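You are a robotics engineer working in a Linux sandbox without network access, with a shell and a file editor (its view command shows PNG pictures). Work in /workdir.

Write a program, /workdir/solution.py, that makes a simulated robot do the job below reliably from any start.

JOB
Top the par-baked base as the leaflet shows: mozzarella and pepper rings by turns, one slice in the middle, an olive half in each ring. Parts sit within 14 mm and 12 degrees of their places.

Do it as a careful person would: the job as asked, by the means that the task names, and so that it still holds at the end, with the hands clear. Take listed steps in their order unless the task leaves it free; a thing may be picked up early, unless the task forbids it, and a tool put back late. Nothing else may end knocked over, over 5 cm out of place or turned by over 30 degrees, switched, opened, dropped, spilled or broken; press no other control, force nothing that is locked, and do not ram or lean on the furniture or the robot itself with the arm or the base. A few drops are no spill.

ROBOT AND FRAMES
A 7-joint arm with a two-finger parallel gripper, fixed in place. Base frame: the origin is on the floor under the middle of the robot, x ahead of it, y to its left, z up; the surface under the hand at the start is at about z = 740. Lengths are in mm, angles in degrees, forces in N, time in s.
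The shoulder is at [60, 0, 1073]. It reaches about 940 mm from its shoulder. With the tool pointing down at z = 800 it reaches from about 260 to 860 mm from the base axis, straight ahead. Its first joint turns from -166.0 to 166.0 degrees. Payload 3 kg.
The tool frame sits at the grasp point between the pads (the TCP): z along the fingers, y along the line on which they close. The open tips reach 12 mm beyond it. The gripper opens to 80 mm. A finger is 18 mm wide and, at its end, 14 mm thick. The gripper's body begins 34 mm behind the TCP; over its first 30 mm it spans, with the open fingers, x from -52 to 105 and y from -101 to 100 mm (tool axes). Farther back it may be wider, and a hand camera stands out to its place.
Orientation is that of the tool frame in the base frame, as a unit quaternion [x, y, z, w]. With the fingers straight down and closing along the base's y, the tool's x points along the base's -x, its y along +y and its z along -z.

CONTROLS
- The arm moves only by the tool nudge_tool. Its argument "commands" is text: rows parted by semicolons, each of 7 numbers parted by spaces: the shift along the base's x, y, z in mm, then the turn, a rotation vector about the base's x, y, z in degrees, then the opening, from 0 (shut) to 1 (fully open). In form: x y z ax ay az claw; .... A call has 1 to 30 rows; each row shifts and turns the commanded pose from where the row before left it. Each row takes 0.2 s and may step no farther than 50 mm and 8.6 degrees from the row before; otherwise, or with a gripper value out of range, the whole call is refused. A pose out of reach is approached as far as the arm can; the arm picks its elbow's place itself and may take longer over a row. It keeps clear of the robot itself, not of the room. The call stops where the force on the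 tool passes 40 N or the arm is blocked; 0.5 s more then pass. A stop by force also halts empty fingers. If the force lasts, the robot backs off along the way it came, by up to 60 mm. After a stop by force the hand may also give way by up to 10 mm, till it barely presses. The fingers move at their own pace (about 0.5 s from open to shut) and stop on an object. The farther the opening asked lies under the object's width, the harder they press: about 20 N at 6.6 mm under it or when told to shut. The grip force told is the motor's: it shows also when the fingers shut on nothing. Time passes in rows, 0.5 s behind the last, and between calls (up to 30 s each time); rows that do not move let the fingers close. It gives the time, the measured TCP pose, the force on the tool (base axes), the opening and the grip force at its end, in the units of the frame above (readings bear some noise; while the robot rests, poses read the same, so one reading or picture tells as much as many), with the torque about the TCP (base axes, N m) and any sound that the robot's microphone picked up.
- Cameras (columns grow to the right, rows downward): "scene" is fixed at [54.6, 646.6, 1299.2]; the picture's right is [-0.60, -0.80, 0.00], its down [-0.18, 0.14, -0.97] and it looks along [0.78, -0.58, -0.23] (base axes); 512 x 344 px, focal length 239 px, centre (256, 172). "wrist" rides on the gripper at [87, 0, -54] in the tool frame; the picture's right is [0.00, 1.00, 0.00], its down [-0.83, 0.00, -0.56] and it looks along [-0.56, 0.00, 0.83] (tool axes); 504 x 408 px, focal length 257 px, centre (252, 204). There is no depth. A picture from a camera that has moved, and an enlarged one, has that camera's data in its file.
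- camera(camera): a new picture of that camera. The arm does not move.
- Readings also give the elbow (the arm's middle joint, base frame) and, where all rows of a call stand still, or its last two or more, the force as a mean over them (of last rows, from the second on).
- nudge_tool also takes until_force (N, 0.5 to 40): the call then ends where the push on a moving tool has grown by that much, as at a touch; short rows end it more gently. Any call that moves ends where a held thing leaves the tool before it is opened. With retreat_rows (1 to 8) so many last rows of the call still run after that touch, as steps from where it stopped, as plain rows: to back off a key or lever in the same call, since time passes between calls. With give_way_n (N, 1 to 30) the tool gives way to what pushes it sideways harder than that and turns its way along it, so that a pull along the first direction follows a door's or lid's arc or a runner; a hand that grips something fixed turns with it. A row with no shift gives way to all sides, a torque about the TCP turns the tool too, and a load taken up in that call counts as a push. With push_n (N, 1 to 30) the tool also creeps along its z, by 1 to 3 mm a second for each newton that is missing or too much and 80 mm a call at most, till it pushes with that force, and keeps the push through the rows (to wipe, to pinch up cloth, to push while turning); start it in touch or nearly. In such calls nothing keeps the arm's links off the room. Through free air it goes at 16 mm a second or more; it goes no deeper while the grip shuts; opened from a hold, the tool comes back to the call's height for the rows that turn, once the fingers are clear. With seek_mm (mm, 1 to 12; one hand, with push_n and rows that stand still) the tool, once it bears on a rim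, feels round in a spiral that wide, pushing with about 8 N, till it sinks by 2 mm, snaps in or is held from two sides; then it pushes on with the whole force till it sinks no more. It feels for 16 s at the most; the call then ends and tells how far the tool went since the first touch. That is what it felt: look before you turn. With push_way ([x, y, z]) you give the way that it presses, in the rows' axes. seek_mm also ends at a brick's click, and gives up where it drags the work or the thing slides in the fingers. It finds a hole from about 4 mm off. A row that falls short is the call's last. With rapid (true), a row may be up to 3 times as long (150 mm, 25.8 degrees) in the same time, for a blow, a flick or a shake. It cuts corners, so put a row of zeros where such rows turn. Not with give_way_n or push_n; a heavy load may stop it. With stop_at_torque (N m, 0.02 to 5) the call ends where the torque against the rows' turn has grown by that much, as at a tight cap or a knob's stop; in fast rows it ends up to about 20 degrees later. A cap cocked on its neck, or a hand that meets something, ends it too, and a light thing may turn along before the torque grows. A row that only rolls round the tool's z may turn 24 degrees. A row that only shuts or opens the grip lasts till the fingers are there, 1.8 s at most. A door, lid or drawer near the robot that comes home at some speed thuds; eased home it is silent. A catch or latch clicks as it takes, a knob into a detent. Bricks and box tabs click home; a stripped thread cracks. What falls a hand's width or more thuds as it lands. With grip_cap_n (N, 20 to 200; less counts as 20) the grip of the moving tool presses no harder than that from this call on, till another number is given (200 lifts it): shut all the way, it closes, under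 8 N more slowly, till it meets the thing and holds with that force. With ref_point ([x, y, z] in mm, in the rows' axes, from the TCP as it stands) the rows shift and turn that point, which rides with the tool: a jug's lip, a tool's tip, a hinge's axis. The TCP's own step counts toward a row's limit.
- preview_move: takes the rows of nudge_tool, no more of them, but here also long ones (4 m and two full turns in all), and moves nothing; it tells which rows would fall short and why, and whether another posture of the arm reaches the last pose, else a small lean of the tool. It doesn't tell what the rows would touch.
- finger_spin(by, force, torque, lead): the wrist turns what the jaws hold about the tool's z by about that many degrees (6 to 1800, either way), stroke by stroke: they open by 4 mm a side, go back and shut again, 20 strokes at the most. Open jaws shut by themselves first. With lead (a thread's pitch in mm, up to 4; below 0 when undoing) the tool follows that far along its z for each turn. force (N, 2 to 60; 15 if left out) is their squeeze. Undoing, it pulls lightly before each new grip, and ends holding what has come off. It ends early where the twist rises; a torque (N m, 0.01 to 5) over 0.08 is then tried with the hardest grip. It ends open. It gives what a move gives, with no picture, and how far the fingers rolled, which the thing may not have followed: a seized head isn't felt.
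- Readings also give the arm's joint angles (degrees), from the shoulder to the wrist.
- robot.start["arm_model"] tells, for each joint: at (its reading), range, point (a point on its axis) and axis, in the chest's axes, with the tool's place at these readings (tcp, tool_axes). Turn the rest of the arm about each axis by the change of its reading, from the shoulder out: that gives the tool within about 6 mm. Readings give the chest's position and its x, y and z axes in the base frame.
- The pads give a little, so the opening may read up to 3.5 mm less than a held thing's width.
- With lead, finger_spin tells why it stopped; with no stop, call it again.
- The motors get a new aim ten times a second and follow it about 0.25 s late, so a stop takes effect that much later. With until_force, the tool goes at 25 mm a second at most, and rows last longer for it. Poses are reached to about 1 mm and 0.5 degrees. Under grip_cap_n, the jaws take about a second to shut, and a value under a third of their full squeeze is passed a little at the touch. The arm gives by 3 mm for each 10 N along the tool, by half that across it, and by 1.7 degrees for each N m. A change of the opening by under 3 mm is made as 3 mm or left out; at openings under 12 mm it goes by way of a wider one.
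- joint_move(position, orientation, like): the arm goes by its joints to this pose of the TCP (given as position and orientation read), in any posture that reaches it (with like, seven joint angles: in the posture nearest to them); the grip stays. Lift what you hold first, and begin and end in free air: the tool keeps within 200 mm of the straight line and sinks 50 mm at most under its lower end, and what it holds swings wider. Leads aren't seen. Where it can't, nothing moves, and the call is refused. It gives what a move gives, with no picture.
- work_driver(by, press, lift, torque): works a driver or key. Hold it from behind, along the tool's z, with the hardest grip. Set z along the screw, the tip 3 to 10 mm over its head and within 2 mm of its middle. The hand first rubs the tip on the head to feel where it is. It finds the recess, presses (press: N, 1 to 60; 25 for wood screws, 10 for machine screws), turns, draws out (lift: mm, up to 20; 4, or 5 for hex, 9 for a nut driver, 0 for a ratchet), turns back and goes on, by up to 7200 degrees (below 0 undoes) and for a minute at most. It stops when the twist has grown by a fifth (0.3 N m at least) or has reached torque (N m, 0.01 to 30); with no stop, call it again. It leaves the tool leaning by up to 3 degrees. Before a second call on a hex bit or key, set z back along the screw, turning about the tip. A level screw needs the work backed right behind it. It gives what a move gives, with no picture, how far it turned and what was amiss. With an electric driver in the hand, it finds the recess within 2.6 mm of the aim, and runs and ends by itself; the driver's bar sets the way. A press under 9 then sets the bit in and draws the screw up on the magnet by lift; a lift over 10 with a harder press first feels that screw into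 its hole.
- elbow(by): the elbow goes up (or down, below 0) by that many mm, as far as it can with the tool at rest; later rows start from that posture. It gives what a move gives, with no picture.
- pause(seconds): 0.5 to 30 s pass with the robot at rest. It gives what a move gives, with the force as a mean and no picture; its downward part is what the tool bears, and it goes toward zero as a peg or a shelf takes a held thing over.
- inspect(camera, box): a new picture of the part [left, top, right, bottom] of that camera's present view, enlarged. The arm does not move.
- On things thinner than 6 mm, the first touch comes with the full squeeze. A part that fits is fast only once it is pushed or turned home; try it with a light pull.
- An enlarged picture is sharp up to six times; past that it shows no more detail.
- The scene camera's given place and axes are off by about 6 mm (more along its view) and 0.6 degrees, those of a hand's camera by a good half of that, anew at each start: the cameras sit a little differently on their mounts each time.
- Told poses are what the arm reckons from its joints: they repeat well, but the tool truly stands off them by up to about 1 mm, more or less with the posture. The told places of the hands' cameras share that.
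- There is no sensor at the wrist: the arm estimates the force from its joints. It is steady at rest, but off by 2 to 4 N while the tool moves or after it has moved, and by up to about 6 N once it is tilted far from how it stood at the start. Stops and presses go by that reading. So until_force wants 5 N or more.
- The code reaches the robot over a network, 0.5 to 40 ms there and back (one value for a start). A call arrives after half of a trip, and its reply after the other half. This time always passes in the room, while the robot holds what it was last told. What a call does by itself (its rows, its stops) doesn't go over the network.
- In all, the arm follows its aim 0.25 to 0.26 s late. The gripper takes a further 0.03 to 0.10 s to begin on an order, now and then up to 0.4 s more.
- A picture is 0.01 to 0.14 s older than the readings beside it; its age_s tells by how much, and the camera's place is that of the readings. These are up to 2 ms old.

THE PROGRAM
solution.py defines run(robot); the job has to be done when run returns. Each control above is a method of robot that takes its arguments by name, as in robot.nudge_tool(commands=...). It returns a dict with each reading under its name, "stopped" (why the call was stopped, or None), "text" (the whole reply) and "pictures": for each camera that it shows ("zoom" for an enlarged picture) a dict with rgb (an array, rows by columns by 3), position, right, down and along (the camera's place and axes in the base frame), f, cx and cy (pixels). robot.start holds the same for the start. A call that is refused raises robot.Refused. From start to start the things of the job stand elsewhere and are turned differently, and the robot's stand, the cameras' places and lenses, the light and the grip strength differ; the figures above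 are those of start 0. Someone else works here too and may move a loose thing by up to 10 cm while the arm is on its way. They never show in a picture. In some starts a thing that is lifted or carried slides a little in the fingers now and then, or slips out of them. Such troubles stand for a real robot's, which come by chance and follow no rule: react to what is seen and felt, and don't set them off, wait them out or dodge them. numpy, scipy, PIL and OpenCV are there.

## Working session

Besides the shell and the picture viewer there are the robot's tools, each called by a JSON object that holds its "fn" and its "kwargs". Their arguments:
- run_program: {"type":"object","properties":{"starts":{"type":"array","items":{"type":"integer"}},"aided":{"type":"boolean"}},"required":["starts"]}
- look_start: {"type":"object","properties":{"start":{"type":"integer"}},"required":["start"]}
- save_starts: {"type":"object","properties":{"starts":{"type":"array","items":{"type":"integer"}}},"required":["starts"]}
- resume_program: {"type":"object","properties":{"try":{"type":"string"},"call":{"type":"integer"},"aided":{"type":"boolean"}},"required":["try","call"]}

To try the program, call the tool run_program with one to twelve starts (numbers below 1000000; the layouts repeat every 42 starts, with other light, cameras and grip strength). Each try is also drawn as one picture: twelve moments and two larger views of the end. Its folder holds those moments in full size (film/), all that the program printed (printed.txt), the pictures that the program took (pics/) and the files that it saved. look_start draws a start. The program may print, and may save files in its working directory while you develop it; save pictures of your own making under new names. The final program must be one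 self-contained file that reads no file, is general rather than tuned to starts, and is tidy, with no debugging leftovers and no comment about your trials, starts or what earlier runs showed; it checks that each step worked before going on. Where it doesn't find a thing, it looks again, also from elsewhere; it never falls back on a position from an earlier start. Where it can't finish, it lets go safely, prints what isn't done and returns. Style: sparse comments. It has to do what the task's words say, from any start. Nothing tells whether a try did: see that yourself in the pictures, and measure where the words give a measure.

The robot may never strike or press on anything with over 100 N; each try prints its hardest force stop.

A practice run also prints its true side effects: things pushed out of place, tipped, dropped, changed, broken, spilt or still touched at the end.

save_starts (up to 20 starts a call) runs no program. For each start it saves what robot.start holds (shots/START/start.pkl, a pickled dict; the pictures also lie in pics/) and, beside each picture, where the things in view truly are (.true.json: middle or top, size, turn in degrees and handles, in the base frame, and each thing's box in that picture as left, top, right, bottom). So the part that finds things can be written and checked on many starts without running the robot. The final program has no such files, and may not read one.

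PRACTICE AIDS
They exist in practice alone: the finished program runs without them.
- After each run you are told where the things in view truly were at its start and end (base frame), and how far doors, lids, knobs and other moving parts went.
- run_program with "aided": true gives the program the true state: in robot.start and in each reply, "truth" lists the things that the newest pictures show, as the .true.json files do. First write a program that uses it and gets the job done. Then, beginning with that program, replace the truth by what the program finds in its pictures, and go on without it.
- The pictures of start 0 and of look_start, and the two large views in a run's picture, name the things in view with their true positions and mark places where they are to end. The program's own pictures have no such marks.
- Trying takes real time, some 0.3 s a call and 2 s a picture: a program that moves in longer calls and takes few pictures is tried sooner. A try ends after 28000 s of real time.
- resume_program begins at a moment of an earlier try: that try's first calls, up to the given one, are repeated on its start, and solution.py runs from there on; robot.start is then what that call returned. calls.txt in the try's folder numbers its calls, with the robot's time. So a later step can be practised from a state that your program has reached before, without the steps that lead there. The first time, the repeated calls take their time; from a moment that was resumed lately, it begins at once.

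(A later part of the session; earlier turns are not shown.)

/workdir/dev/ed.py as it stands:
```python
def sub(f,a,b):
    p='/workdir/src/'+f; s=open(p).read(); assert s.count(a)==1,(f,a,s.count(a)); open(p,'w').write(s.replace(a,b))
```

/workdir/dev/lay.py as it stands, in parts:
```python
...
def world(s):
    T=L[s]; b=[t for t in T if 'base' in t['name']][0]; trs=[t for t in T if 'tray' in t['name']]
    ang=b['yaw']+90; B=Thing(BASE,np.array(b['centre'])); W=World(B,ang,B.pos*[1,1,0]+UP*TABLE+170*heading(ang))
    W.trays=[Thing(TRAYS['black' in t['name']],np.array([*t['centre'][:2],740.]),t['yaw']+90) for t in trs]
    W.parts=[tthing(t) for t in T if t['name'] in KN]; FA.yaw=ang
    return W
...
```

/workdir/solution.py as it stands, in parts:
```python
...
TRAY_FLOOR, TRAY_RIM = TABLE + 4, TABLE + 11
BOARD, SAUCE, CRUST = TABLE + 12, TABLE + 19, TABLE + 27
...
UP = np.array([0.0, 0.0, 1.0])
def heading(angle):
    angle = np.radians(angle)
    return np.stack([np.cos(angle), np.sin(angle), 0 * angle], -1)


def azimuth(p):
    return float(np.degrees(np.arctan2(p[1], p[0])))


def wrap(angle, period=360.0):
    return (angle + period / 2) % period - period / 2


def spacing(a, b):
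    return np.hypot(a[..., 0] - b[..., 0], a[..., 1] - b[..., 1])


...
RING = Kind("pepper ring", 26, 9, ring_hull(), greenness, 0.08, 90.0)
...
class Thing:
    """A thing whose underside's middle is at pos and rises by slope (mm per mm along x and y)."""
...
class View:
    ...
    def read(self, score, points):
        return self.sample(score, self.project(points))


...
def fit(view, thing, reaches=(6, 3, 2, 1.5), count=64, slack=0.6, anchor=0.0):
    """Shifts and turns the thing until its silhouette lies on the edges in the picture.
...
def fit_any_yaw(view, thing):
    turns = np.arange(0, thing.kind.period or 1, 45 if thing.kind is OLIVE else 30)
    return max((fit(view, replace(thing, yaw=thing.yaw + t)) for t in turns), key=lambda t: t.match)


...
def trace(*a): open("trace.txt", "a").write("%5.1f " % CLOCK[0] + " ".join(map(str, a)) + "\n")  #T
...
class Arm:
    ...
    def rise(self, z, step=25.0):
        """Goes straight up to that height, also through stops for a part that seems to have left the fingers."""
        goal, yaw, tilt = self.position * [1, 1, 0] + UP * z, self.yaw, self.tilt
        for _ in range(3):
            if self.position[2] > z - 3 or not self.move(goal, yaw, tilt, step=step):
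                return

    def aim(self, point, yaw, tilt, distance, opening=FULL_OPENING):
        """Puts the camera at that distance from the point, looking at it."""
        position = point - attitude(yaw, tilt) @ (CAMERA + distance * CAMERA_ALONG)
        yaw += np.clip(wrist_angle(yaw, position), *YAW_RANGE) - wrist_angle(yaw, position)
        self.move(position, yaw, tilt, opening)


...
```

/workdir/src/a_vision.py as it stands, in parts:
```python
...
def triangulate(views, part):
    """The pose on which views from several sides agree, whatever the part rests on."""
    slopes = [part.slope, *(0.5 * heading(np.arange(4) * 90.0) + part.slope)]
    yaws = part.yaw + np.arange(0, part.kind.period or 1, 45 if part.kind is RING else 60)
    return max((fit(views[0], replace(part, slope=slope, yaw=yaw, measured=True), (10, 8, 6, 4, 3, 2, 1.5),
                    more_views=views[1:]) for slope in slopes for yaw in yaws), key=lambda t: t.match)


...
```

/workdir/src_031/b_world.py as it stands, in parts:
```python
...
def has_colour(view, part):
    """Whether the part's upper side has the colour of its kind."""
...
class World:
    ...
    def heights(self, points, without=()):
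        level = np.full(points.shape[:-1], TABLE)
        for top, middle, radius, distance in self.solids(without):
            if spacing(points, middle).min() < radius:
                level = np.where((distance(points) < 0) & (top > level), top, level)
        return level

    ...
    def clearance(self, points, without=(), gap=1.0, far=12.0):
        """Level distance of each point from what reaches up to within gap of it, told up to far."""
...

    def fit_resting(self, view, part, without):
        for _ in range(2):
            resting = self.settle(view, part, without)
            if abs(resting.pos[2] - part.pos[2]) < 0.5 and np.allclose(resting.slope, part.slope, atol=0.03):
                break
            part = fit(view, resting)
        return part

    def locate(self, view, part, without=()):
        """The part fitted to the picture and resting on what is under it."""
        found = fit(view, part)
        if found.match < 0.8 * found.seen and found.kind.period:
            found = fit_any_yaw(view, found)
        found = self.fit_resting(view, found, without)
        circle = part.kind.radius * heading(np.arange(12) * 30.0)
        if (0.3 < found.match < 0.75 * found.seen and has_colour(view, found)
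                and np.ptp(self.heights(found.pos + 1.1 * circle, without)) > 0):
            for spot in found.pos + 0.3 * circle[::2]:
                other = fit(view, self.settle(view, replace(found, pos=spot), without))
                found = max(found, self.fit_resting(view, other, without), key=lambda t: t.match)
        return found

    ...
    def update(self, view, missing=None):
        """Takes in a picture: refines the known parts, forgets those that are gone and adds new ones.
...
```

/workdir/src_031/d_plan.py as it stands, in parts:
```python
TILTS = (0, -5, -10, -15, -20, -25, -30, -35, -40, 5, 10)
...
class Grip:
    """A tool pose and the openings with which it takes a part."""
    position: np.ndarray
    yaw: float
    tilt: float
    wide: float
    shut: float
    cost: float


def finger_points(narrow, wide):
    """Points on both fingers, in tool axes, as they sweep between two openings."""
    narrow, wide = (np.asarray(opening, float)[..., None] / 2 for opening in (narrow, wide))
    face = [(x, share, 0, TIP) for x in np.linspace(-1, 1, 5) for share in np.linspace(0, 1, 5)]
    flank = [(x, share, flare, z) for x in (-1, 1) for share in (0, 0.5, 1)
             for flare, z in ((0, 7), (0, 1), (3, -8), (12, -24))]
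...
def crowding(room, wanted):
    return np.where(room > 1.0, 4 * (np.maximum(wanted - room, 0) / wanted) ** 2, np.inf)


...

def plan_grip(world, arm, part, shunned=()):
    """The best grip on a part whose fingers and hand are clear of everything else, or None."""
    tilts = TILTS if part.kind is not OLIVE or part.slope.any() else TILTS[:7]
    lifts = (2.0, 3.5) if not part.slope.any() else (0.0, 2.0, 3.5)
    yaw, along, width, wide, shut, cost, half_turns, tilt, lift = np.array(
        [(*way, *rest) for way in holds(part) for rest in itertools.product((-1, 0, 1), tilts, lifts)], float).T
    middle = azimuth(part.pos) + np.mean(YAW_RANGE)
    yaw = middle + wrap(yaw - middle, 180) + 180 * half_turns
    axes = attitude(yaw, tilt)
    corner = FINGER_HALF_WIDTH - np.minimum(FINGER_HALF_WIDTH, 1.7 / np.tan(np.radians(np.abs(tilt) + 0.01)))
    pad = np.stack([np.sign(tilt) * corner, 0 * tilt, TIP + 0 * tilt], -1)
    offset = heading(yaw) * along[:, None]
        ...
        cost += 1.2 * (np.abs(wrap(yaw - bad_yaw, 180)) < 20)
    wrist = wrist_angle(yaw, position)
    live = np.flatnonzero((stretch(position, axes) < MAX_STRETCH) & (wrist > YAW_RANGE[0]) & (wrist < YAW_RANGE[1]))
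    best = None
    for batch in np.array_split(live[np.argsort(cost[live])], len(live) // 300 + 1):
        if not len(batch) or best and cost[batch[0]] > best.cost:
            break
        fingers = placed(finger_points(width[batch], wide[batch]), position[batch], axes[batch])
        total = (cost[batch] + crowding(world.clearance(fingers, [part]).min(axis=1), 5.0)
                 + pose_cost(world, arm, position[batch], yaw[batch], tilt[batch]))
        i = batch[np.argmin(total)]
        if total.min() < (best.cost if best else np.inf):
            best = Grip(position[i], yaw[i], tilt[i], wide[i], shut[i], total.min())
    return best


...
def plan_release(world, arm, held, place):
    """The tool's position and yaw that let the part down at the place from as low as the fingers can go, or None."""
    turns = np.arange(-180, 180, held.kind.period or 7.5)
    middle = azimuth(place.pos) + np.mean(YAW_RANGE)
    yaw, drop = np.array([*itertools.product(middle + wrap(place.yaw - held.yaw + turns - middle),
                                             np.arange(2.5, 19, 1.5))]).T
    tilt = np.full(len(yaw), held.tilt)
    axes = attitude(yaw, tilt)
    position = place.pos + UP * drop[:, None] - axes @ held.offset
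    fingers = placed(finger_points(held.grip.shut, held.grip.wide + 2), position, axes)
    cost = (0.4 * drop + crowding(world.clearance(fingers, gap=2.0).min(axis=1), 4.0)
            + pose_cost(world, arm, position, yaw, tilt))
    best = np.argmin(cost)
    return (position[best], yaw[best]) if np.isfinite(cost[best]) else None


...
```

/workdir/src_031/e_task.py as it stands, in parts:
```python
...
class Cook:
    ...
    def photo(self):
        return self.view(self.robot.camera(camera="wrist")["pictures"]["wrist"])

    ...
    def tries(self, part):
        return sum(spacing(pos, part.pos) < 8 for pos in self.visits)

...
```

```bash
cd /workdir; cat src/e_task.py
```

```text
CARRY_HEIGHT = CRUST + 13
HOVER = 68.0
TOUCH = 6.0
MAX_HAUL = 170.0
LOOKOUTS = ((0, 275), (0, -275), (0, 0), (-150, 200), (-150, -200), (-60, 420), (-60, -420), (-220, 0),
            (90, 320), (90, -320))


class Stuck(Exception):
    pass


class Cook:
    def __init__(self, robot):
        self.robot, self.arm = robot, Arm(robot)
        self.mount = np.zeros(6)
        self.world = self.held = None
        self.tried_grips, self.visits, self.releases, self.filled = [], [], [], []
        self.tray_homes = {}

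    def view(self, picture):
        position = np.array(picture["position"], float) - UP * self.arm.sag
        return View({**picture, "position": position}, self.mount, self.arm.fingers())

    def photo(self):
        return self.view(self.robot.camera(camera="wrist")["pictures"]["wrist"])

    def close_up(self, whole, point, half_size):
        """An enlarged picture of the surroundings of a point in the present view."""
        size = np.array(whole.picture["rgb"].shape[1::-1])
        half = np.minimum(np.ceil(half_size * whole.scale(point) * size / size[1]), size // 2)
        middle = np.clip(whole.project(point).round(), half, size - half)
        box = [int(v) for v in (*(middle - half), *(middle + half))]
        return self.view(self.robot.inspect(camera="wrist", box=box)["pictures"]["zoom"])

    def from_above(self, point, yaw, distance=350.0):
        self.arm.rise(CRUST + 45)
        self.arm.aim(point, yaw, -20.0, distance, None if self.held else FULL_OPENING)
        return self.photo()

    def seek_base(self):
        """A picture of the whole base from above, and the base in it."""
        def glimpses():
            if self.world:
                yield self.from_above(self.world.base.pos, self.world.facing)
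            yield View(self.robot.camera(camera="scene")["pictures"]["scene"])
            yield self.photo()
            here = azimuth(self.arm.position)
            for bearing in sorted(np.arange(-80.0, 81, 40), key=lambda b: abs(b - here)):
                self.arm.move(420 * heading(bearing) + UP * (TABLE + 340), bearing, 0.0)
                yield self.photo()

        for glimpse in glimpses():
            guess = find_base(glimpse)
            for _ in range(2):
                if not guess:
                    break
                view = self.from_above(guess.pos, azimuth(guess.pos))
                guess = find_base(view)
                if guess and guess.match > 0.75:
                    return view, guess
        raise Stuck("the base was not found")

    def survey(self):
        """Finds everything, and the true seat of the wrist camera."""
        view, base = self.seek_base()
        leaflet = find_leaflet(view, base)
        for skew in (20, -20):
            leaflet = leaflet or find_leaflet(self.from_above(base.pos + 80 * heading(azimuth(base.pos)),
                                                              azimuth(base.pos) + skew), base)
        if not leaflet:
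            raise Stuck("the leaflet was not found")
        self.world = world = World(base, *leaflet)
        self.arm.keep_out = world.leaflet_distance
        views = [view] + self.find_trays()
        for view in views:
            world.update(view)
        landmarks = [p for p in world.parts if p.kind is SLICE] or [p for p in world.parts if p.kind is RING]
        if not landmarks:
            raise Stuck("no toppings were found")
        landmark = min(landmarks, key=lambda p: np.hypot(*p.pos[:2])).pos
        for swing in (-75, 30, 135):
            self.arm.aim(landmark + UP * 5, azimuth(landmark) + swing, 0.0, 170)
            views.append(self.photo())
        for _ in range(2):
            self.mount = calibrate(views, world.parts, self.mount)
            views = [View(view.picture, self.mount, view.hidden_by) for view in views]
            world.base = fit_base(views[0], world.base)
            world.trays = [max((fit_tray(view, tray) for view in views), key=lambda t: t.match)
                           for tray in world.trays]
            world.parts = []
            for view in views:
                world.update(view)
        world.facing, world.leaflet = find_leaflet(views[0], world.base) or leaflet
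        world.pattern_yaw = world.facing
        trace("mount", self.mount.round(1), "base", world.base.pos.round(1), "facing %.1f" % world.facing, [sum(p.kind is k for p in world.parts) for k in TOPPINGS], len(world.trays))  #T

    def find_trays(self):
        """Looks for a tray on either side of the base and returns the pictures."""
        world, views = self.world, []
        world.trays = []
        for side in (-1, 1):
            for ahead, left in ((0, 275), (-50, 340), (-120, 250)):
                centre = world.point(ahead, side * left)
                views.append(self.from_above(centre, world.facing))
                tray = find_tray(views[-1], centre, world.facing)
                if tray and tray.match > 0.7:
                    world.trays.append(tray)
                    break
        return views

    def feel_height(self):
        """Touches a tray's floor until two touches agree; returns how much higher it is than expected."""
        arm, world = self.arm, self.world
        for _ in range(3):
            probe = world.trays and plan_probe(world, arm)
            if not probe:
                break
            position, yaw = probe
            arm.rise(CRUST + 35)
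            arm.move(position + UP * HOVER, yaw, 0.0, 0.0)
            if not self.look() or world.clearance(position[None] - UP * (TIP - 2), far=20)[0] < 20:
                continue
            arm.move(position + UP * 16, yaw, 0.0, step=25)
            errors = [np.inf]
            while len(errors) < 5 and arm.move(position - UP * 8, yaw, 0.0, step=1.2, until_force=TOUCH):
                errors.append(arm.position[2] - position[2])
                arm.move(arm.position + UP * 3, yaw, 0.0)
                if abs(errors[-1] - errors[-2]) < 0.6 and errors[-1] < 7:
                    trace("height", np.round(errors[1:], 1))  #T
                    return np.mean(errors[-2:])
        return 0.0

    def prepare(self):
        self.survey()
        error = self.feel_height()
        self.arm.rise(CRUST + 35)
        if abs(error) > 0.8:
            self.arm.allow_for(error)
            self.survey()

    def overview(self, missing=None):
        """Measures the base and all that is on it from above."""
        world = self.world
        view = self.from_above(world.base.pos, self.arm.yaw if abs(self.arm.yaw - world.facing) < 40 else world.facing,
                               270)
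        base = fit_base(view, world.base)
        if base.match < 0.7:
            view, base = self.seek_base()
        moved = spacing(base.pos, world.base.pos) > 5
        world.base = base
        world.update(view, missing)
        outer = [azimuth(p.pos - base.pos) - 45 - world.pattern_yaw for p in world.parts
                 if p.kind is SLICE and abs(spacing(p.pos, base.pos) - PATTERN_RADIUS) < 6]
        if moved and outer:
            world.pattern_yaw += float(np.median(wrap(np.array(outer), 90)))
        self.filled = [place for kind in TOPPINGS for place in world.places(kind) if self.is_set(place)]
        trace("overview", base.pos.round(1), "m%.2f" % base.match, "MOVED" * int(moved))  #T

    def base_is_in_place(self, view):
        before = self.world.base
        if spacing(view.origin, before.pos) > view.origin[2] - SAUCE + BASE_RADIUS:
            return True
        now = fit_base(view, before)
        return now.seen < 0.25 or (now.match > 0.5 * now.seen and spacing(now.pos, before.pos) < 8)

    def look(self):
        """Takes a picture from where the hand is; returns False if it had to go and look further."""
        world, view = self.world, self.photo()
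        if not self.base_is_in_place(view):
            trace("base seems moved")  #T
            self.overview()
            return False
        for tray in world.trays:
            now = fit_tray(view, tray, (6, 4, 3), anchor=1.0)
            if now.seen > 0.3 and now.match < 0.35 * now.seen:
                trace("tray seems moved", tray.kind.name, now.seen, now.match)  #T
                for view in self.find_trays():
                    world.update(view)
                return False
            if now.seen > 0.3 and spacing(view.origin, tray.pos) < 200:
                tray.pos, tray.yaw = now.pos, now.yaw
        world.update(view)
        return True

    def is_set(self, place):
        """The part that fills a place; the limits widen, within the job's, where it was done over before."""
        tries = sum(done.kind is place.kind and spacing(done.pos, place.pos) < 20 for done in self.releases)
        return self.world.occupant(place, *((9, 9.5) if tries < 3 else (12.5, 11.5)))

    def open_places(self, kind):
        return [place for place in self.world.places(kind) if not self.is_set(place)]

    def loose(self, kind):
        done = [self.is_set(place) for place in self.world.places(kind)]
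        return [part for part in self.world.parts if part.kind is kind and part not in done]

    def search(self, kind, rounds):
        """Looks round the table, anew each round, until a loose part of this kind is known."""
        world, here, missing = self.world, self.arm.position, kind if rounds else None
        self.overview(missing)
        if self.loose(kind) or not self.targets(kind):
            return True
        spots = [world.point(*spot) for spot in LOOKOUTS]
        for spot in sorted(spots[:3], key=lambda s: spacing(s, here)) + spots[3:]:
            view = self.from_above(spot, world.facing + (0, 60, -60)[rounds % 3], (290, 220, 250)[rounds % 3])
            world.update(view, missing)
            if self.loose(kind):
                return True
        return False

    def tries(self, part):
        return sum(spacing(pos, part.pos) < 8 for pos in self.visits)

    def plan(self, part):
        shunned = [yaw for pos, yaw in self.tried_grips if spacing(pos, part.pos) < 12]
        return plan_grip(self.world, self.arm, part, shunned)

    def hover(self, part):
        """Brings the hand over the part and measures it there; returns whether it was seen."""
        arm = self.arm
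        for _ in range(3):
            grip = self.plan(part)
            arm.rise(CRUST + 35)
            if grip:
                arm.move(grip.position - attitude(grip.yaw, grip.tilt)[:, 2] * HOVER + UP * 0.3 * abs(grip.tilt),
                         grip.yaw, grip.tilt, grip.wide)
            else:
                arm.aim(part.pos, azimuth(part.pos), -10.0, 180)
            part.doubt, before = np.inf, part.pos
            steady = self.look()
            if part not in self.world.parts:
                return False
            if steady and np.isfinite(part.doubt) and spacing(before, part.pos) < 15:
                return True
        trace("hover failed", part.kind.name, part.pos.round(1), part.match)  #T
        self.world.parts.remove(part)
        return False

    def lower(self, position, yaw, tilt):
        """Feels its way down to the pose; returns whether it got there."""
        arm = self.arm
        for step in (3.0, 1.0):
            arm.move(position, yaw, tilt, step=step, until_force=TOUCH)
            miss = arm.position - position
            if np.linalg.norm(miss) < 1.1 or miss[2] > 2.5:
                break
        return abs(miss[2]) < 1.6 and np.linalg.norm(miss) < 3

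    def pick(self, part, grip):
        """Takes the part up to the height for carrying; returns whether it is held."""
        arm, world = self.arm, self.world
        arm.move(grip.position + UP * 16, grip.yaw, grip.tilt, grip.wide, step=25)
        now = fit(self.photo(), part)
        trace("pick", part.kind.name, part.pos.round(1), "yaw %.0f m%.2f" % (part.yaw, part.match), part.slope.round(2) if part.slope.any() else "", "grip %.0f/%.0f w%.0f/%.1f c%.1f" % (grip.yaw, grip.tilt, grip.wide, grip.shut, grip.cost), "now", (now.pos - part.pos)[:2].round(1), "%.2f/%.2f" % (now.match, now.seen))  #T
        self.tried_grips.append((part.pos, grip.yaw))
        if now.match < 0.3 * now.seen or spacing(now.pos, part.pos) > 5:
            return False
        if not self.lower(grip.position, grip.yaw, grip.tilt):
            return False
        slope = np.degrees(np.arctan(heading(arm.yaw) @ part.slope))
        self.held = Held(part.kind, (part.pos - arm.position) @ arm.axes, part.yaw - arm.yaw, arm.tilt - slope, grip)
        arm.set_jaws(grip.shut, grip_cap_n=200 if part.kind is SLICE else 20)
        for _ in range(3):
            trace("  shut w%.1f F%.1f" % (arm.reading["opening"], arm.reading["grip_force"]))  #T
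            if arm.reading["grip_force"] > 0.5 and arm.reading["opening"] > grip.shut - 1.8:
                break
            arm.set_jaws(grip.shut)
        arm.rise(arm.position[2] + max(CARRY_HEIGHT - part.pos[2], 12), step=12)
        if self.check_hand(self.photo()):
            world.parts.remove(part)
            return True
        self.let_go()
        return False

    def check_hand(self, view):
        """Whether the part is still between the fingers; notes how it lies there."""
        held, arm = self.held, self.arm
        expected = held.thing(arm)
        if held.kind is OLIVE:
            view = self.close_up(view, expected.pos + UP * 5, 22)
        found = max((fit(view, expected, reaches) for reaches in ((4, 2.5, 1.5), (9, 5, 2.5, 1.5))),
                    key=lambda t: t.match)
        if held.kind is OLIVE and found.match < 0.7 * found.seen:
            found = max(found, fit_any_yaw(view, found), key=lambda t: t.match)
        offset = (found.pos - arm.position) @ arm.axes
        in_sight = (found.match > max(0.5 * found.seen, 0.15) and abs(found.swell) < 1.5 and abs(offset[1]) < 5
                    and has_colour(view, found))
        trace("  hand", offset.round(1), "yaw %.1f" % wrap(found.yaw - arm.yaw - 45 * (held.kind is RING), held.kind.period or 1), "m%.2f/%.2f sw%.1f" % (found.match, found.seen, found.swell), in_sight, "w%.1f F%.1f" % (arm.reading["opening"], arm.reading["grip_force"]))  #T
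        if in_sight:
            held.offset = offset * [1, 0, 1]
            trust = np.clip((found.match / found.seen - 0.65) / 0.3, 0.2, 1) if held.kind is OLIVE else 1
            held.yaw += trust * wrap(found.yaw - arm.yaw - held.yaw, held.kind.period or 360)
        if held.kind is RING and held.is_square():
            held.yaw = 45.0
        if held.kind is SLICE:
            return in_sight or arm.reading["grip_force"] > 0.4
        return arm.reading["grip_force"] > 1.5

    def let_go(self):
        grip, self.held = self.held.grip, None
        self.arm.set_jaws(grip.wide)

    def put(self, place):
        """Carries the held part to the place and lets it down; returns where it went, or None if it is lost.

        A part that is held askew goes to a tray instead, to be taken anew.
        """
        arm, held, world = self.arm, self.held, self.world
        for _ in range(6):
            on_base = place.pos[2] == SAUCE
            plan = plan_release(world, arm, held, place)
            if on_base and world.trays and not (plan and held.is_square()):
                place = spare_place(world, held.kind, arm.yaw + held.yaw)
                continue
            if not plan:
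                break
            position, yaw = plan
            level = (position + attitude(yaw, held.tilt) @ held.offset)[2]
            if spacing(arm.position, position) > 9 or abs(arm.yaw - yaw) > 20:
                arm.move(position + UP * max(CARRY_HEIGHT - level, 6), yaw, held.tilt, step=30)
                view = self.photo()
                if not self.check_hand(view):
                    self.let_go()
                    return None
                if on_base and not self.base_is_in_place(view):
                    trace("base seems moved in put")  #T
                    before = world.base.pos
                    self.overview()
                    place = replace(place, pos=place.pos + world.base.pos - before)
                continue
            arm.move(position + UP * 6, yaw, held.tilt, step=8)
            self.lower(position, yaw, held.tilt)
            trace("  put", place.pos.round(1), "drop %.1f" % (level - place.pos[2]), "yaw %.0f" % yaw, (arm.position - position).round(1))  #T
            self.let_go()
            return place
        raise Stuck(f"there is no room to put down a {held.kind.name}")

    def transfer(self, part, grip, place):
        """Moves a part to a place and looks at the outcome."""
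        arm, world = self.arm, self.world
        source = part.pos
        if not self.pick(part, grip):
            arm.rise(CRUST + 60)
            self.look()
            return
        place = self.put(place)
        arm.rise(arm.position[2] + 12, step=8)
        arm.move(arm.position - arm.axes[:, 2] * (HOVER - 12) + UP * 0.3 * abs(arm.tilt))
        if place:
            self.releases.append(place)
            self.filled += [place] * int(place.pos[2] == SAUCE)
            world.parts.append(replace(place))
        self.look()
        for p in world.parts: place and p.kind is place.kind and spacing(p.pos, place.pos) < 30 and trace("  ->", (p.pos - place.pos).round(1), "yaw %.1f m%.2f" % (wrap(p.yaw - place.yaw, p.kind.period or 1), p.match))  #T
        if not place:
            trace("  LOST")  #T
            world.update(self.from_above((source + arm.position) / 2 * [1, 1, 0] + UP * SAUCE, world.facing, 290))

    def push(self, part):
        """Slides a part that is too hemmed in for the fingers; returns whether there was a way."""
        arm = self.arm
        stroke = plan_push(self.world, arm, part)
        trace("push", part.kind.name, part.pos.round(1), stroke and (stroke[0].round(1), stroke[1].round(1), "%.0f/%.0f" % stroke[2:]))  #T
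        if not stroke:
            return False
        start, end, yaw, tilt = stroke
        arm.move(start + UP * 55, yaw, tilt, 0.0)
        part.doubt = np.inf
        before = part.pos
        if not self.look() or not np.isfinite(part.doubt) or spacing(part.pos, before) > 4:
            return True
        start, end = start + (part.pos - before), end + (part.pos - before)
        arm.move(start + UP * 14, yaw, tilt, step=20)
        if self.lower(start, yaw, tilt):
            arm.move(end, yaw, tilt, step=3, until_force=2 * TOUCH)
            arm.move(arm.position + (start - end) * 2.5 / spacing(start, end), yaw, tilt)
        arm.rise(arm.position[2] + 14, step=8)
        arm.rise(arm.position[2] + HOVER - 14)
        arm.set_jaws(FULL_OPENING)
        self.look()
        return True

    def slide(self, tray, motion):
        """Takes a tray by its rim and slides it over the table."""
        arm, world = self.arm, self.world
        self.tray_homes.setdefault(tray.kind, tray.pos)
        grip = plan_rim_grip(world, arm, tray)
        trace("slide", tray.kind.name, tray.pos.round(1), "%.1f" % tray.yaw, motion.round(1), grip and (grip.position.round(1), "%.0f c%.1f" % (grip.yaw, grip.cost)))  #T
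        if not grip:
            return
        arm.rise(CRUST + 35)
        arm.move(grip.position + UP * HOVER, grip.yaw, grip.tilt, grip.wide)
        grip = self.look() and plan_rim_grip(world, arm, tray)
        if not grip:
            return
        arm.move(grip.position + UP * 16, grip.yaw, grip.tilt, step=25)
        if self.lower(grip.position, grip.yaw, grip.tilt):
            arm.set_jaws(grip.shut, grip_cap_n=20)
            start = arm.position
            trace("  rim w%.1f F%.1f" % (arm.reading["opening"], arm.reading["grip_force"]))  #T
            arm.move(grip.position + motion, step=5, until_force=15)
            trace("  rim w%.1f F%.1f" % (arm.reading["opening"], arm.reading["grip_force"]), arm.reading["contact_force"])  #T
            arm.set_jaws(grip.wide)
            shift(world.load(tray), (arm.position - start) * [1, 1, 0])
        arm.rise(arm.position[2] + 14, step=8)
        view = self.from_above(tray.pos, world.facing)
        found = find_tray(view, tray.pos, tray.yaw)
        trace("  ->", tray.pos.round(1), found and (found.pos.round(1), "%.1f m%.2f" % (found.yaw, found.match)))  #T
        if found:
            tray.pos, tray.yaw = found.pos, found.yaw
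        world.update(view)

    def haul(self, part):
        """Draws the tray of a part that can't be got at nearer; returns whether that promised to help."""
        for tray in self.world.trays:
            if part in self.world.load(tray):
                limit = MAX_HAUL - spacing(tray.pos, self.tray_homes.get(tray.kind, tray.pos))
                motion = plan_haul(self.world, self.arm, part, tray, limit)
                if motion is not None:
                    self.slide(tray, motion)
                    return True
        return False

    def displaced_trays(self):
        return [tray for tray in self.world.trays if spacing(tray.pos, self.tray_homes.get(tray.kind, tray.pos)) > 15]

    def put_back_trays(self):
        for _ in range(4):
            for tray in self.displaced_trays():
                self.slide(tray, self.tray_homes[tray.kind] - tray.pos)

    def set_aside(self, part):
        grip = self.hover(part) and self.plan(part)
        if grip and self.world.trays:
            self.transfer(part, grip, spare_place(self.world, part.kind, part.yaw))

    def dig_out(self, part):
        """Takes the nearest other part away, and then this one; returns whether there was such a part."""
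        others = [p for p in self.world.parts if p is not part and spacing(p.pos, part.pos) < 70]
        for other in sorted(others, key=lambda p: spacing(p.pos, part.pos))[:2]:
            if other.match < 0.75 * other.seen and other in self.world.parts:
                self.world.parts.remove(other)
            else:
                self.set_aside(other)
            if part in self.world.parts and self.plan(part):
                self.set_aside(part)
                break
        return bool(others)

    def targets(self, kind):
        """The open places of a kind, those farthest from the loose parts first; olives go to their rings."""
        world, places = self.world, self.open_places(kind)
        if kind is OLIVE:
            rings = [world.occupant(replace(place, kind=RING), 14, 45) for place in places]
            places = [replace(place, pos=(3 * ring.pos + place.pos) / 4) for place, ring in zip(places, rings) if ring]
        return places

    def step(self, kind):
        """Sets one part of this kind, or works toward that."""
        world = self.world
        loose = self.loose(kind)

        def urgency(part):
            on_base = spacing(part.pos, world.base.pos) < BOARD_RADIUS + part.kind.radius
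            grip = self.plan(part)
            return ((grip.cost if grip else 20) + 3 * self.tries(part)
                    - 30 * on_base - 0.1 * part.pos[2] - 2 * part.match)

        part = min(loose, key=urgency)
        if not self.hover(part) or part not in self.loose(kind):
            return
        grip, tries = self.plan(part), self.tries(part)
        self.visits.append(part.pos)
        if not grip or (grip.cost > 3.2) != (tries % 3 == 2):
            remedies = [self.push, self.haul, self.dig_out][:1 if grip else 3]
            if any(remedy(part) for remedy in np.roll(remedies, -(tries // 2))) or not grip:
                return
        places = self.targets(kind)
        free = [place for place in places if not any(
            other is not part and spacing(other.pos, place.pos) < 0.85 * (other.kind.radius + kind.radius)
            and not (kind is OLIVE and other.kind is RING or kind is RING and other.kind is OLIVE
                     and spacing(other.pos, place.pos) < 6) for other in world.parts)]
        if free:
            near_home = spacing(part.pos, world.base.pos) < BOARD_RADIUS
            self.transfer(part, grip, (min if near_home else max)(free, key=lambda p: spacing(p.pos, part.pos)))
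        elif places:
            self.set_aside(min((p for p in world.parts if p is not part), key=lambda p: spacing(p.pos, places[0].pos)))

    def top(self):
        """Works through the leaflet's steps until a look from above shows every part in its place."""
        efforts, searches = dict.fromkeys(TOPPINGS, 0), dict.fromkeys(TOPPINGS, 0)
        checked = False
        while True:
            if not all(map(self.is_set, self.filled)):
                trace("seems unfilled")  #T
                self.overview()
            kind = next((k for k in TOPPINGS if self.targets(k) and efforts[k] < 25 and searches[k] < 4), None)
            if not kind:
                if checked:
                    return
                self.put_back_trays()
                self.overview()
                checked = True
                continue
            checked = False
            if self.loose(kind):
                efforts[kind] += 1
                self.step(kind)
            else:
                trace("search", kind.name)  #T
                searches[kind] += not self.search(kind, searches[kind])
                efforts[kind] += 0.5

    def withdraw(self):
        """Puts down what is held and takes the hand away."""
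        arm = self.arm
        if self.held:
            under = self.held.thing(arm).pos
            floor = self.world.heights(grid(under, 0.0, 45, 45, 3)).max()
            arm.move(arm.position - UP * max(under[2] - floor - 3, 0), step=4, until_force=TOUCH)
            self.let_go()
        arm.rise(TABLE + 160)
        arm.move(np.hypot(*arm.position[:2]).clip(0, 450) * heading(azimuth(arm.position)) + UP * (TABLE + 260),
                 azimuth(arm.position), 0.0, FULL_OPENING)

    def report(self):
        for kind in TOPPINGS:
            missing = sum(not self.world.occupant(place, 13, 12) for place in self.world.places(kind))
            if missing:
                print(f"Not done: {missing} x {kind.name} not in place.")
        for tray in self.displaced_trays():
            print(f"Not done: the {tray.kind.name} is not back in its place.")


def calibrate(views, parts, mount):
    """The camera's seat for which the slices and rings stand in the same places in all the views."""
    marks = [part for part in parts if part.kind is not OLIVE]
    sightings = []
    for view in views:
        found = [(i, fit(view, fit(view, mark, (14, 8, 4)))) for i, mark in enumerate(marks)
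                 if spacing(view.origin, mark.pos) < 1.5 * (view.origin[2] - mark.pos[2])]
        found = [(i, mark.pos + UP * 5) for i, mark in found if mark.match > 0.7 and not mark.slope.any()]
        if found:
            index, points = (np.array(column) for column in zip(*found))
            weights = [[1 / (0.5 + 0.4 * view.scale(point))] for point in points]
            sightings.append((view.picture, index, points[:, 2:], view.project(points), weights))

    def misses(x):
        spots = x[6:].reshape(-1, 2)
        return np.concatenate([x[:6] / [4, 4, 4, 0.4, 0.4, 0.4], 0.002 * (x[6:] - start[6:])] + [
            ((View(picture, x[:6]).project(np.hstack([spots[index], z])) - pixels) * weights).ravel()
            for picture, index, z, pixels, weights in sightings])

    start = np.concatenate([mount] + [mark.pos[:2] for mark in marks])
    return least_squares(misses, start, loss="soft_l1", f_scale=1.0).x[:6]


def run(robot):
    cook = Cook(robot)
    try:
        cook.prepare()
        cook.top()
    except (Stuck, robot.Refused) as trouble:
        print(f"Stopped: {trouble}.")
    cook.withdraw()
    if cook.world:
        cook.report()
    else:
        print("Not done: nothing was put on the base.")
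```

```bash
cd /workdir/dev; cat ed.py; cat acc2.sh; cat accident2.py; cat acc.sh; cat ../acc_show.sh; cat ../odd.sh
```

```text
def sub(f,a,b):
    p='/workdir/src/'+f; s=open(p).read(); assert s.count(a)==1,(f,a,s.count(a)); open(p,'w').write(s.replace(a,b))
#!/bin/bash
# acc2.sh salt rate limit
cd /workdir/dev; python3 build.py dev; (echo; echo "SALT, RATE, LIMIT = $1, $2, $3"; cat accident2.py) >> ../solution.py


_put, _rng, _n = Cook.put, [], {}


def put(self, place):
    arm, world, held = self.arm, self.world, self.held
    if not _rng:
        _rng.append(np.random.default_rng(int(abs(sum(self.robot.start["position"])) * 10) + SALT))
    r = _rng[0]
    plan = plan_release(world, arm, held, place)
    if plan and _n.get(held.kind, 0) < LIMIT and r.random() < RATE and spacing(arm.position, plan[0]) > 120:
        _n[held.kind] = _n.get(held.kind, 0) + 1
        position, yaw = plan
        level = (position + attitude(yaw, held.tilt) @ held.offset)[2]
        rows = arm.path(position + UP * max(CARRY_HEIGHT - level, 6), yaw, held.tilt, 30)[:28]
        rows = np.vstack([rows, np.zeros((2, 6))])
        k = int(r.integers(1, len(rows) - 1))
        claws = [arm.opening / 80 if i < k else held.grip.wide / 80 for i in range(len(rows))]
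        trace("ACCIDENT", held.kind.name, "near", (arm.position + rows[:k, :3].sum(0)).round(), "row %d/%d" % (k, len(rows)))
        for first, last in ((0, len(rows)),):
            arm.take(self.robot.nudge_tool(commands="; ".join(" ".join(f"{v:.4f}" for v in (*s, c)) for s, c in zip(rows, claws))))
        self.let_go()
        return None
    return _put(self, place)


Cook.put = put
#!/bin/bash
# acc.sh salt nslice nring nolive
cd /workdir/dev; python3 build.py dev; (echo; echo "SALT, N_SLICE, N_RING, N_OLIVE = $1, $2, $3, $4"; cat accident.py) >> ../solution.py
#!/bin/bash
# acc_show.sh run from to
awk -v a=$2 -v b=$3 '$1>=a && $1<=b' /workdir/runs/$1/trace.txt | grep -v "  shut\|overview\|LOST" | sed 's/stopped in row [0-9]*: the force on the tool changed by as much as was asked; the commanded pose now lies on the row.s line, as far along as the tool got//; s/mozzarella //g; s/pepper //g; s/ half//g; s/array//g; s/  */ /g' | cut -c1-${4:-140}
#!/bin/bash
# prints the unusual lines of the traces
for d in /workdir/runs/$1*; do echo "== $(basename $d) $(head -1 $d/trace.txt | cut -c7-) picks $(grep -c pick $d/trace.txt) $(cat $d/printed.txt | tr '\n' ' ')"; grep -E "push|slide|rim w|failed|STOP|False|LOST|seems|search|MOVED|put .* 744" $d/trace.txt | cut -c1-${2:-150}; done
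```

```bash
cd /workdir/dev; cat > p1.py <<'EOF'
from ed import sub
# world
sub('b_world.py', '''    def fit_resting(self, view, part, without):''', '''    def is_perched(self, part, without=()):
        """Whether the ground round the part is uneven, so that it may lie aslant."""
        circle = part.pos + 1.1 * part.kind.radius * heading(np.arange(12) * 30.0)
        return np.ptp(self.heights(circle, [part, *without])) > 0

    def fit_resting(self, view, part, without):''')
sub('b_world.py', '''        found = fit(view, part)
        if found.match < 0.8 * found.seen and found.kind.period:
            found = fit_any_yaw(view, found)
        found = self.fit_resting(view, found, without)
        circle = part.kind.radius * heading(np.arange(12) * 30.0)
        if (0.3 < found.match < 0.75 * found.seen and has_colour(view, found)
                and np.ptp(self.heights(found.pos + 1.1 * circle, without)) > 0):
            for spot in found.pos + 0.3 * circle[::2]:
''', '''        found = fit(view, part)
        if part.measured and found.match > 0.6 * found.seen and spacing(found.pos, part.pos) < 3:
            return found
        found.measured = False
        if found.match < 0.8 * found.seen and found.kind.period:
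            found = fit_any_yaw(view, found)
        found = self.fit_resting(view, found, without)
        if 0.3 < found.match < 0.75 * found.seen and has_colour(view, found) and self.is_perched(found, without):
            for spot in found.pos + 0.3 * part.kind.radius * heading(np.arange(6) * 60.0):
''')
# plan
sub('d_plan.py', '''def plan_grip(world, arm, part, shunned=()):''', '''def plan_grip(world, arm, part, shunned=(), without=()):''')
sub('d_plan.py', '''crowding(world.clearance(fingers, [part]).min(axis=1), 5.0)''', '''crowding(world.clearance(fingers, [part, *without]).min(axis=1), 5.0)''')
sub('d_plan.py', '''(0.0, 2.0, 3.5)''', '''(0.0, 2.0, 3.5, 5.5)''')
sub('d_plan.py', '''    tilt: float
    grip: Grip

    def is_square(self):
        """Whether the pads lie on its flat sides, so that its yaw can be trusted."""
        return not self.kind.period or abs(wrap(self.yaw - 45 * (self.kind is RING), self.kind.period)) < 20

    def thing(self, arm):
        return Thing(self.kind, arm.position + arm.axes @ self.offset, arm.yaw + self.yaw,
                     heading(arm.yaw) * np.tan(np.radians(arm.tilt - self.tilt)))
''', '''    level: float
    grip: Grip

    @property
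    def tilt(self):
        return float(np.clip(self.level, min(TILTS), max(TILTS)))

    def is_square(self):
        """Whether the pads lie on its flat sides, so that its yaw can be trusted."""
        return not self.kind.period or abs(wrap(self.yaw - 45 * (self.kind is RING), self.kind.period)) < 20

    def is_askew(self):
        return not self.is_square() or abs(self.level - self.tilt) > 15

    def thing(self, arm):
        return Thing(self.kind, arm.position + arm.axes @ self.offset, arm.yaw + self.yaw,
                     heading(arm.yaw) * np.tan(np.radians(np.clip(arm.tilt - self.level, -70, 70))))
''')
sub('d_plan.py', '''    position = place.pos + UP * drop[:, None] - axes @ held.offset
''', '''    overhang = held.kind.radius * np.sin(np.radians(abs(held.level - held.tilt)))
    position = place.pos + UP * (drop[:, None] + overhang) - axes @ held.offset
''')
sub('e_task.py', '''not (plan and held.is_square()):''', '''(not plan or held.is_askew()):''')
sub('e_task.py', '''    def seek_base(self):''', '''    def from_all_sides(self, point):
        self.arm.rise(CRUST + 45)
        views = []
        for swing in (-75, 30, 135):
            self.arm.aim(point + UP * 5, azimuth(point) + swing, 0.0, 170)
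            views.append(self.photo())
        return views

    def seek_base(self):''')
sub('e_task.py', '''        landmark = min(landmarks, key=lambda p: np.hypot(*p.pos[:2])).pos
        for swing in (-75, 30, 135):
            self.arm.aim(landmark + UP * 5, azimuth(landmark) + swing, 0.0, 170)
            views.append(self.photo())
''', '''        views += self.from_all_sides(min(landmarks, key=lambda p: np.hypot(*p.pos[:2])).pos)
''')
sub('e_task.py', '''    def hover(self, part):
        """Brings the hand over the part and measures it there; returns whether it was seen."""
        arm = self.arm
''', '''    def examine(self, part):
        """Measures the height and slope of a part that may lie on something."""
        found = triangulate(self.from_all_sides(part.pos), part)
        trace("examine", part.kind.name, part.pos.round(1), part.slope.round(2), "->", found.pos.round(1), found.slope.round(2), "m%.2f/%.2f sw%.1f" % (found.match, found.seen, found.swell))  #T
        if (found.match > 0.6 * found.seen and spacing(found.pos, part.pos) < part.kind.radius
                and (abs(found.pos[2] - part.pos[2]) > 3 or np.linalg.norm(found.slope - part.slope) > 0.15)):
            vars(part).update(vars(found))

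    def hover(self, part):
        """Brings the hand over the part and measures it there; returns whether it was seen."""
        arm = self.arm
        if self.world.is_perched(part) and not part.measured and (part.pos[2] != TRAY_FLOOR or self.tries(part)):
            self.examine(part)
''')
sub('e_task.py', '''        """Takes the nearest other part away, and then this one; returns whether there was such a part."""
        others = [p for p in self.world.parts if p is not part and spacing(p.pos, part.pos) < 70]
        for other in sorted(others, key=lambda p: spacing(p.pos, part.pos))[:2]:
''', '''        """Takes the neighbour that is most in the way aside, and then this part; returns whether there was one."""
        def still_awkward(other):
            grip = plan_grip(self.world, self.arm, part, without=[other])
            return (grip.cost if grip else 20) + 0.02 * spacing(other.pos, part.pos)

        others = [p for p in self.world.parts if p is not part and spacing(p.pos, part.pos) < 70]
        for other in sorted(others, key=still_awkward)[:2]:
''')
EOF
python3 p1.py && ./acc2.sh 0 0.45 3 && python3 -c "import ast;ast.parse(open('/workdir/solution.py').read())"; grep -n "held.tilt\|\.level" ../src/*.py
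```

```text
../src/d_plan.py:112:        return float(np.clip(self.level, min(TILTS), max(TILTS)))
../src/d_plan.py:119:        return not self.is_square() or abs(self.level - self.tilt) > 15
../src/d_plan.py:123:                     heading(arm.yaw) * np.tan(np.radians(np.clip(arm.tilt - self.level, -70, 70))))
../src/d_plan.py:132:    tilt = np.full(len(yaw), held.tilt)
../src/d_plan.py:134:    overhang = held.kind.radius * np.sin(np.radians(abs(held.level - held.tilt)))
../src/e_task.py:336:            level = (position + attitude(yaw, held.tilt) @ held.offset)[2]
../src/e_task.py:338:                arm.move(position + UP * max(CARRY_HEIGHT - level, 6), yaw, held.tilt, step=30)
../src/e_task.py:349:            arm.move(position + UP * 6, yaw, held.tilt, step=8)
../src/e_task.py:350:            self.lower(position, yaw, held.tilt)
```

```bash
cd /workdir/dev; cat > p2.py <<'EOF'
from ed import sub
sub('e_task.py', '''self.world.is_perched(part) and not part.measured and (''', '''self.world.is_perched(part) and (''')
sub('b_world.py', '''        if part.measured and found.match > 0.6 * found.seen and spacing(found.pos, part.pos) < 3:
''', '''        steady = found.match > 0.6 * found.seen and spacing(found.pos, part.pos) < 3
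        if part.measured and steady and self.is_perched(part):
''')
EOF
python3 p2.py && ./acc2.sh 0 0.45 3 && python3 -c "import ast;ast.parse(open('/workdir/solution.py').read())"
```

```text
(no output)
```

{"fn": "run_program", "kwargs": {"starts": [4,12,6,20]}}

```text
start 4: the program ran to its end; ended at 962 s after 653 calls; force stops 0; side effects: none; picture: runs/032_start4/film.png
truly, at the start (base frame, mm): mozzarella slice middle [619.0, 328.0, 749.0], turned -53.0 degrees; mozzarella slice middle [672.0, 401.0, 749.0], turned 45.0 degrees; mozzarella slice middle [704.0, 316.0, 749.0], turned 1.0 degrees; mozzarella slice middle [757.0, 389.0, 749.0], turned 163.0 degrees; mozzarella slice middle [788.0, 304.0, 749.0], turned -170.0 degrees; green pepper ring middle [800.0, -147.0, 748.0], turned 46.0 degrees; green pepper ring middle [811.0, -243.0, 748.0], turned -25.0 degrees; green pepper ring middle [720.0, -149.0, 748.0], turned 27.0 degrees; green pepper ring middle [722.0, -229.0, 748.0], turned 19.0 degrees; black olive half middle [657.0, -156.0, 749.0], turned 180.0 degrees; black olive half middle [659.0, -226.0, 749.0], turned 170.0 degrees; black olive half middle [569.0, -205.0, 745.0], turned -61.0 degrees; black olive half middle [617.0, -227.0, 749.0], turned 167.0 degrees
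truly, at the end (base frame, mm): mozzarella slice middle [764.0, 26.0, 764.0], turned -153.0 degrees; mozzarella slice middle [658.0, 132.0, 764.0], turned 34.0 degrees; mozzarella slice middle [661.0, 23.0, 764.0], turned -20.0 degrees; mozzarella slice middle [766.0, 134.0, 764.0], turned -87.0 degrees; mozzarella slice middle [714.0, 79.0, 764.0], turned 177.0 degrees; green pepper ring middle [715.0, 3.0, 763.0], turned -89.0 degrees; green pepper ring middle [791.0, 81.0, 763.0], turned -90.0 degrees; green pepper ring middle [712.0, 154.0, 763.0], turned 1.0 degrees; green pepper ring middle [636.0, 78.0, 763.0], turned -89.0 degrees; black olive half middle [637.0, 77.0, 764.0], turned 91.0 degrees; black olive half middle [713.0, 155.0, 764.0], turned -87.0 degrees; black olive half middle [713.0, 4.0, 764.0], turned -84.0 degrees; black olive half middle [791.0, 81.0, 764.0], turned -88.0 degrees; par-baked base middle [712.0, 80.0, 759.0], turned -90.0 degrees; round serving board middle [712.0, 80.0, 746.0], turned -90.0 degrees; white tray middle [716.0, -189.0, 745.0], turned -88.0 degrees

start 12: the program ran to its end; ended at 1052 s after 693 calls; force stops 0; side effects: none; picture: runs/032_start12/film.png
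truly, at the start (base frame, mm): mozzarella slice middle [622.0, 228.0, 749.0], turned -43.0 degrees; mozzarella slice middle [661.0, 309.0, 749.0], turned 55.0 degrees; mozzarella slice middle [707.0, 231.0, 749.0], turned 11.0 degrees; mozzarella slice middle [747.0, 312.0, 749.0], turned 173.0 degrees; mozzarella slice middle [792.0, 234.0, 749.0], turned -160.0 degrees; green pepper ring middle [800.0, -249.0, 748.0], turned 46.0 degrees; green pepper ring middle [803.0, -329.0, 748.0], turned 94.0 degrees; green pepper ring middle [720.0, -252.0, 748.0], turned 27.0 degrees; green pepper ring middle [723.0, -332.0, 748.0], turned 19.0 degrees; black olive half middle [658.0, -259.0, 749.0], turned 180.0 degrees; black olive half middle [660.0, -329.0, 749.0], turned 170.0 degrees; black olive half middle [612.0, -276.0, 749.0], turned 52.0 degrees; black olive half middle [623.0, -371.0, 749.0], turned 58.0 degrees; black tray middle [705.0, 271.0, 745.0], turned -88.0 degrees; par-baked base middle [712.0, -20.0, 759.0], turned -90.0 degrees; round serving board middle [712.0, -20.0, 746.0], turned -90.0 degrees
truly, at the end (base frame, mm): mozzarella slice middle [765.0, 36.0, 764.0], turned -54.0 degrees; mozzarella slice middle [712.0, -19.0, 764.0], turned -1.0 degrees; mozzarella slice middle [768.0, -73.0, 764.0], turned -47.0 degrees; mozzarella slice middle [660.0, -74.0, 764.0], turned 124.0 degrees; mozzarella slice middle [657.0, 32.0, 764.0], turned 142.0 degrees; green pepper ring middle [788.0, -17.0, 763.0], turned 91.0 degrees; green pepper ring middle [716.0, -96.0, 763.0], turned 92.0 degrees; green pepper ring middle [634.0, -21.0, 763.0], turned 3.0 degrees; green pepper ring middle [710.0, 57.0, 763.0], turned 92.0 degrees; black olive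 half middle [709.0, 57.0, 764.0], turned -88.0 degrees; black olive half middle [680.0, -104.0, 764.0], turned -167.0 degrees; black olive half middle [786.0, -20.0, 764.0], turned 93.0 degrees; black olive half middle [633.0, -25.0, 764.0], turned 95.0 degrees; par-baked base middle [712.0, -20.0, 759.0], turned -90.0 degrees; round serving board middle [712.0, -20.0, 746.0], turned -90.0 degrees
Not done: 1 x olive half not in place.

start 6: the program ran to its end; ended at 731 s after 460 calls; force stops 0; side effects: none; picture: runs/032_start6/film.png
truly, at the start (base frame, mm): mozzarella slice middle [336.0, 568.0, 749.0], turned 1.0 degrees; green pepper ring middle [786.0, 386.0, 748.0], turned -119.0 degrees; green pepper ring middle [843.0, 313.0, 748.0], turned 139.0 degrees; green pepper ring middle [730.0, 309.0, 748.0], turned 73.0 degrees; green pepper ring middle [789.0, 255.0, 748.0], turned 64.0 degrees; black olive half middle [691.0, 260.0, 749.0], turned -135.0 degrees; black olive half middle [742.0, 212.0, 749.0], turned -145.0 degrees; black olive half middle [664.0, 211.0, 749.0], turned 49.0 degrees; black olive half middle [734.0, 162.0, 749.0], turned -78.0 degrees; white tray middle [756.0, 278.0, 745.0], turned -43.0 degrees
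truly, at the end (base frame, mm): mozzarella slice middle [553.0, 454.0, 764.0], turned -43.0 degrees; mozzarella slice middle [629.0, 454.0, 764.0], turned 36.0 degrees; mozzarella slice middle [553.0, 378.0, 764.0], turned 59.0 degrees; mozzarella slice middle [479.0, 455.0, 764.0], turned 141.0 degrees; mozzarella slice middle [553.0, 530.0, 764.0], turned -117.0 degrees; green pepper ring middle [499.0, 400.0, 763.0], turned 45.0 degrees; green pepper ring middle [498.0, 509.0, 763.0], turned 45.0 degrees; green pepper ring middle [606.0, 401.0, 763.0], turned 135.0 degrees; green pepper ring middle [606.0, 508.0, 763.0], turned 134.0 degrees; black olive half middle [499.0, 507.0, 764.0], turned -45.0 degrees; black olive half middle [605.0, 508.0, 764.0], turned -44.0 degrees; black olive half middle [499.0, 399.0, 764.0], turned 135.0 degrees; black olive half middle [607.0, 400.0, 764.0], turned 135.0 degrees; par-baked base middle [553.0, 454.0, 759.0], turned -45.0 degrees; round serving board middle [553.0, 454.0, 746.0], turned -45.0 degrees

start 20: the program ran to its end; ended at 881 s after 582 calls; force stops 0; side effects: none; picture: runs/032_start20/film.png
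truly, at the start (base frame, mm): mozzarella slice middle [594.0, 167.0, 749.0], turned -47.0 degrees; mozzarella slice middle [639.0, 246.0, 749.0], turned 51.0 degrees; mozzarella slice middle [679.0, 164.0, 749.0], turned 7.0 degrees; mozzarella slice middle [724.0, 242.0, 749.0], turned 169.0 degrees; mozzarella slice middle [763.0, 161.0, 749.0], turned -164.0 degrees; green pepper ring middle [752.0, -300.0, 748.0], turned 44.0 degrees; green pepper ring middle [752.0, -380.0, 748.0], turned 92.0 degrees; green pepper ring middle [672.0, -300.0, 748.0], turned 26.0 degrees; green pepper ring middle [672.0, -380.0, 748.0], turned 17.0 degrees; black olive half middle [609.0, -305.0, 749.0], turned 178.0 degrees; black olive half middle [609.0, -375.0, 749.0], turned 168.0 degrees; black olive half middle [544.0, -309.0, 749.0], turned -101.0 degrees; black olive half middle [519.0, -395.0, 745.0], turned 33.0 degrees
truly, at the end (base frame, mm): mozzarella slice middle [716.0, -125.0, 764.0], turned -102.0 degrees; mozzarella slice middle [607.0, -18.0, 764.0], turned 31.0 degrees; mozzarella slice middle [717.0, -18.0, 764.0], turned -56.0 degrees; mozzarella slice middle [608.0, -126.0, 764.0], turned 162.0 degrees; mozzarella slice middle [662.0, -72.0, 764.0], turned -162.0 degrees; green pepper ring middle [663.0, 5.0, 763.0], turned 90.0 degrees; green pepper ring middle [738.0, -71.0, 763.0], turned 1.0 degrees; green pepper ring middle [586.0, -71.0, 763.0], turned 0.0 degrees; green pepper ring middle [662.0, -146.0, 763.0], turned 0.0 degrees; black olive half middle [663.0, 5.0, 764.0], turned -90.0 degrees; black olive half middle [738.0, -71.0, 764.0], turned -89.0 degrees; black olive half middle [662.0, -145.0, 764.0], turned -93.0 degrees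; black olive half middle [587.0, -70.0, 764.0], turned -90.0 degrees; par-baked base middle [662.0, -70.0, 759.0], turned -90.0 degrees; round serving board middle [662.0, -70.0, 746.0], turned -90.0 degrees; black tray middle [680.0, 204.0, 745.0], turned -92.0 degrees
```

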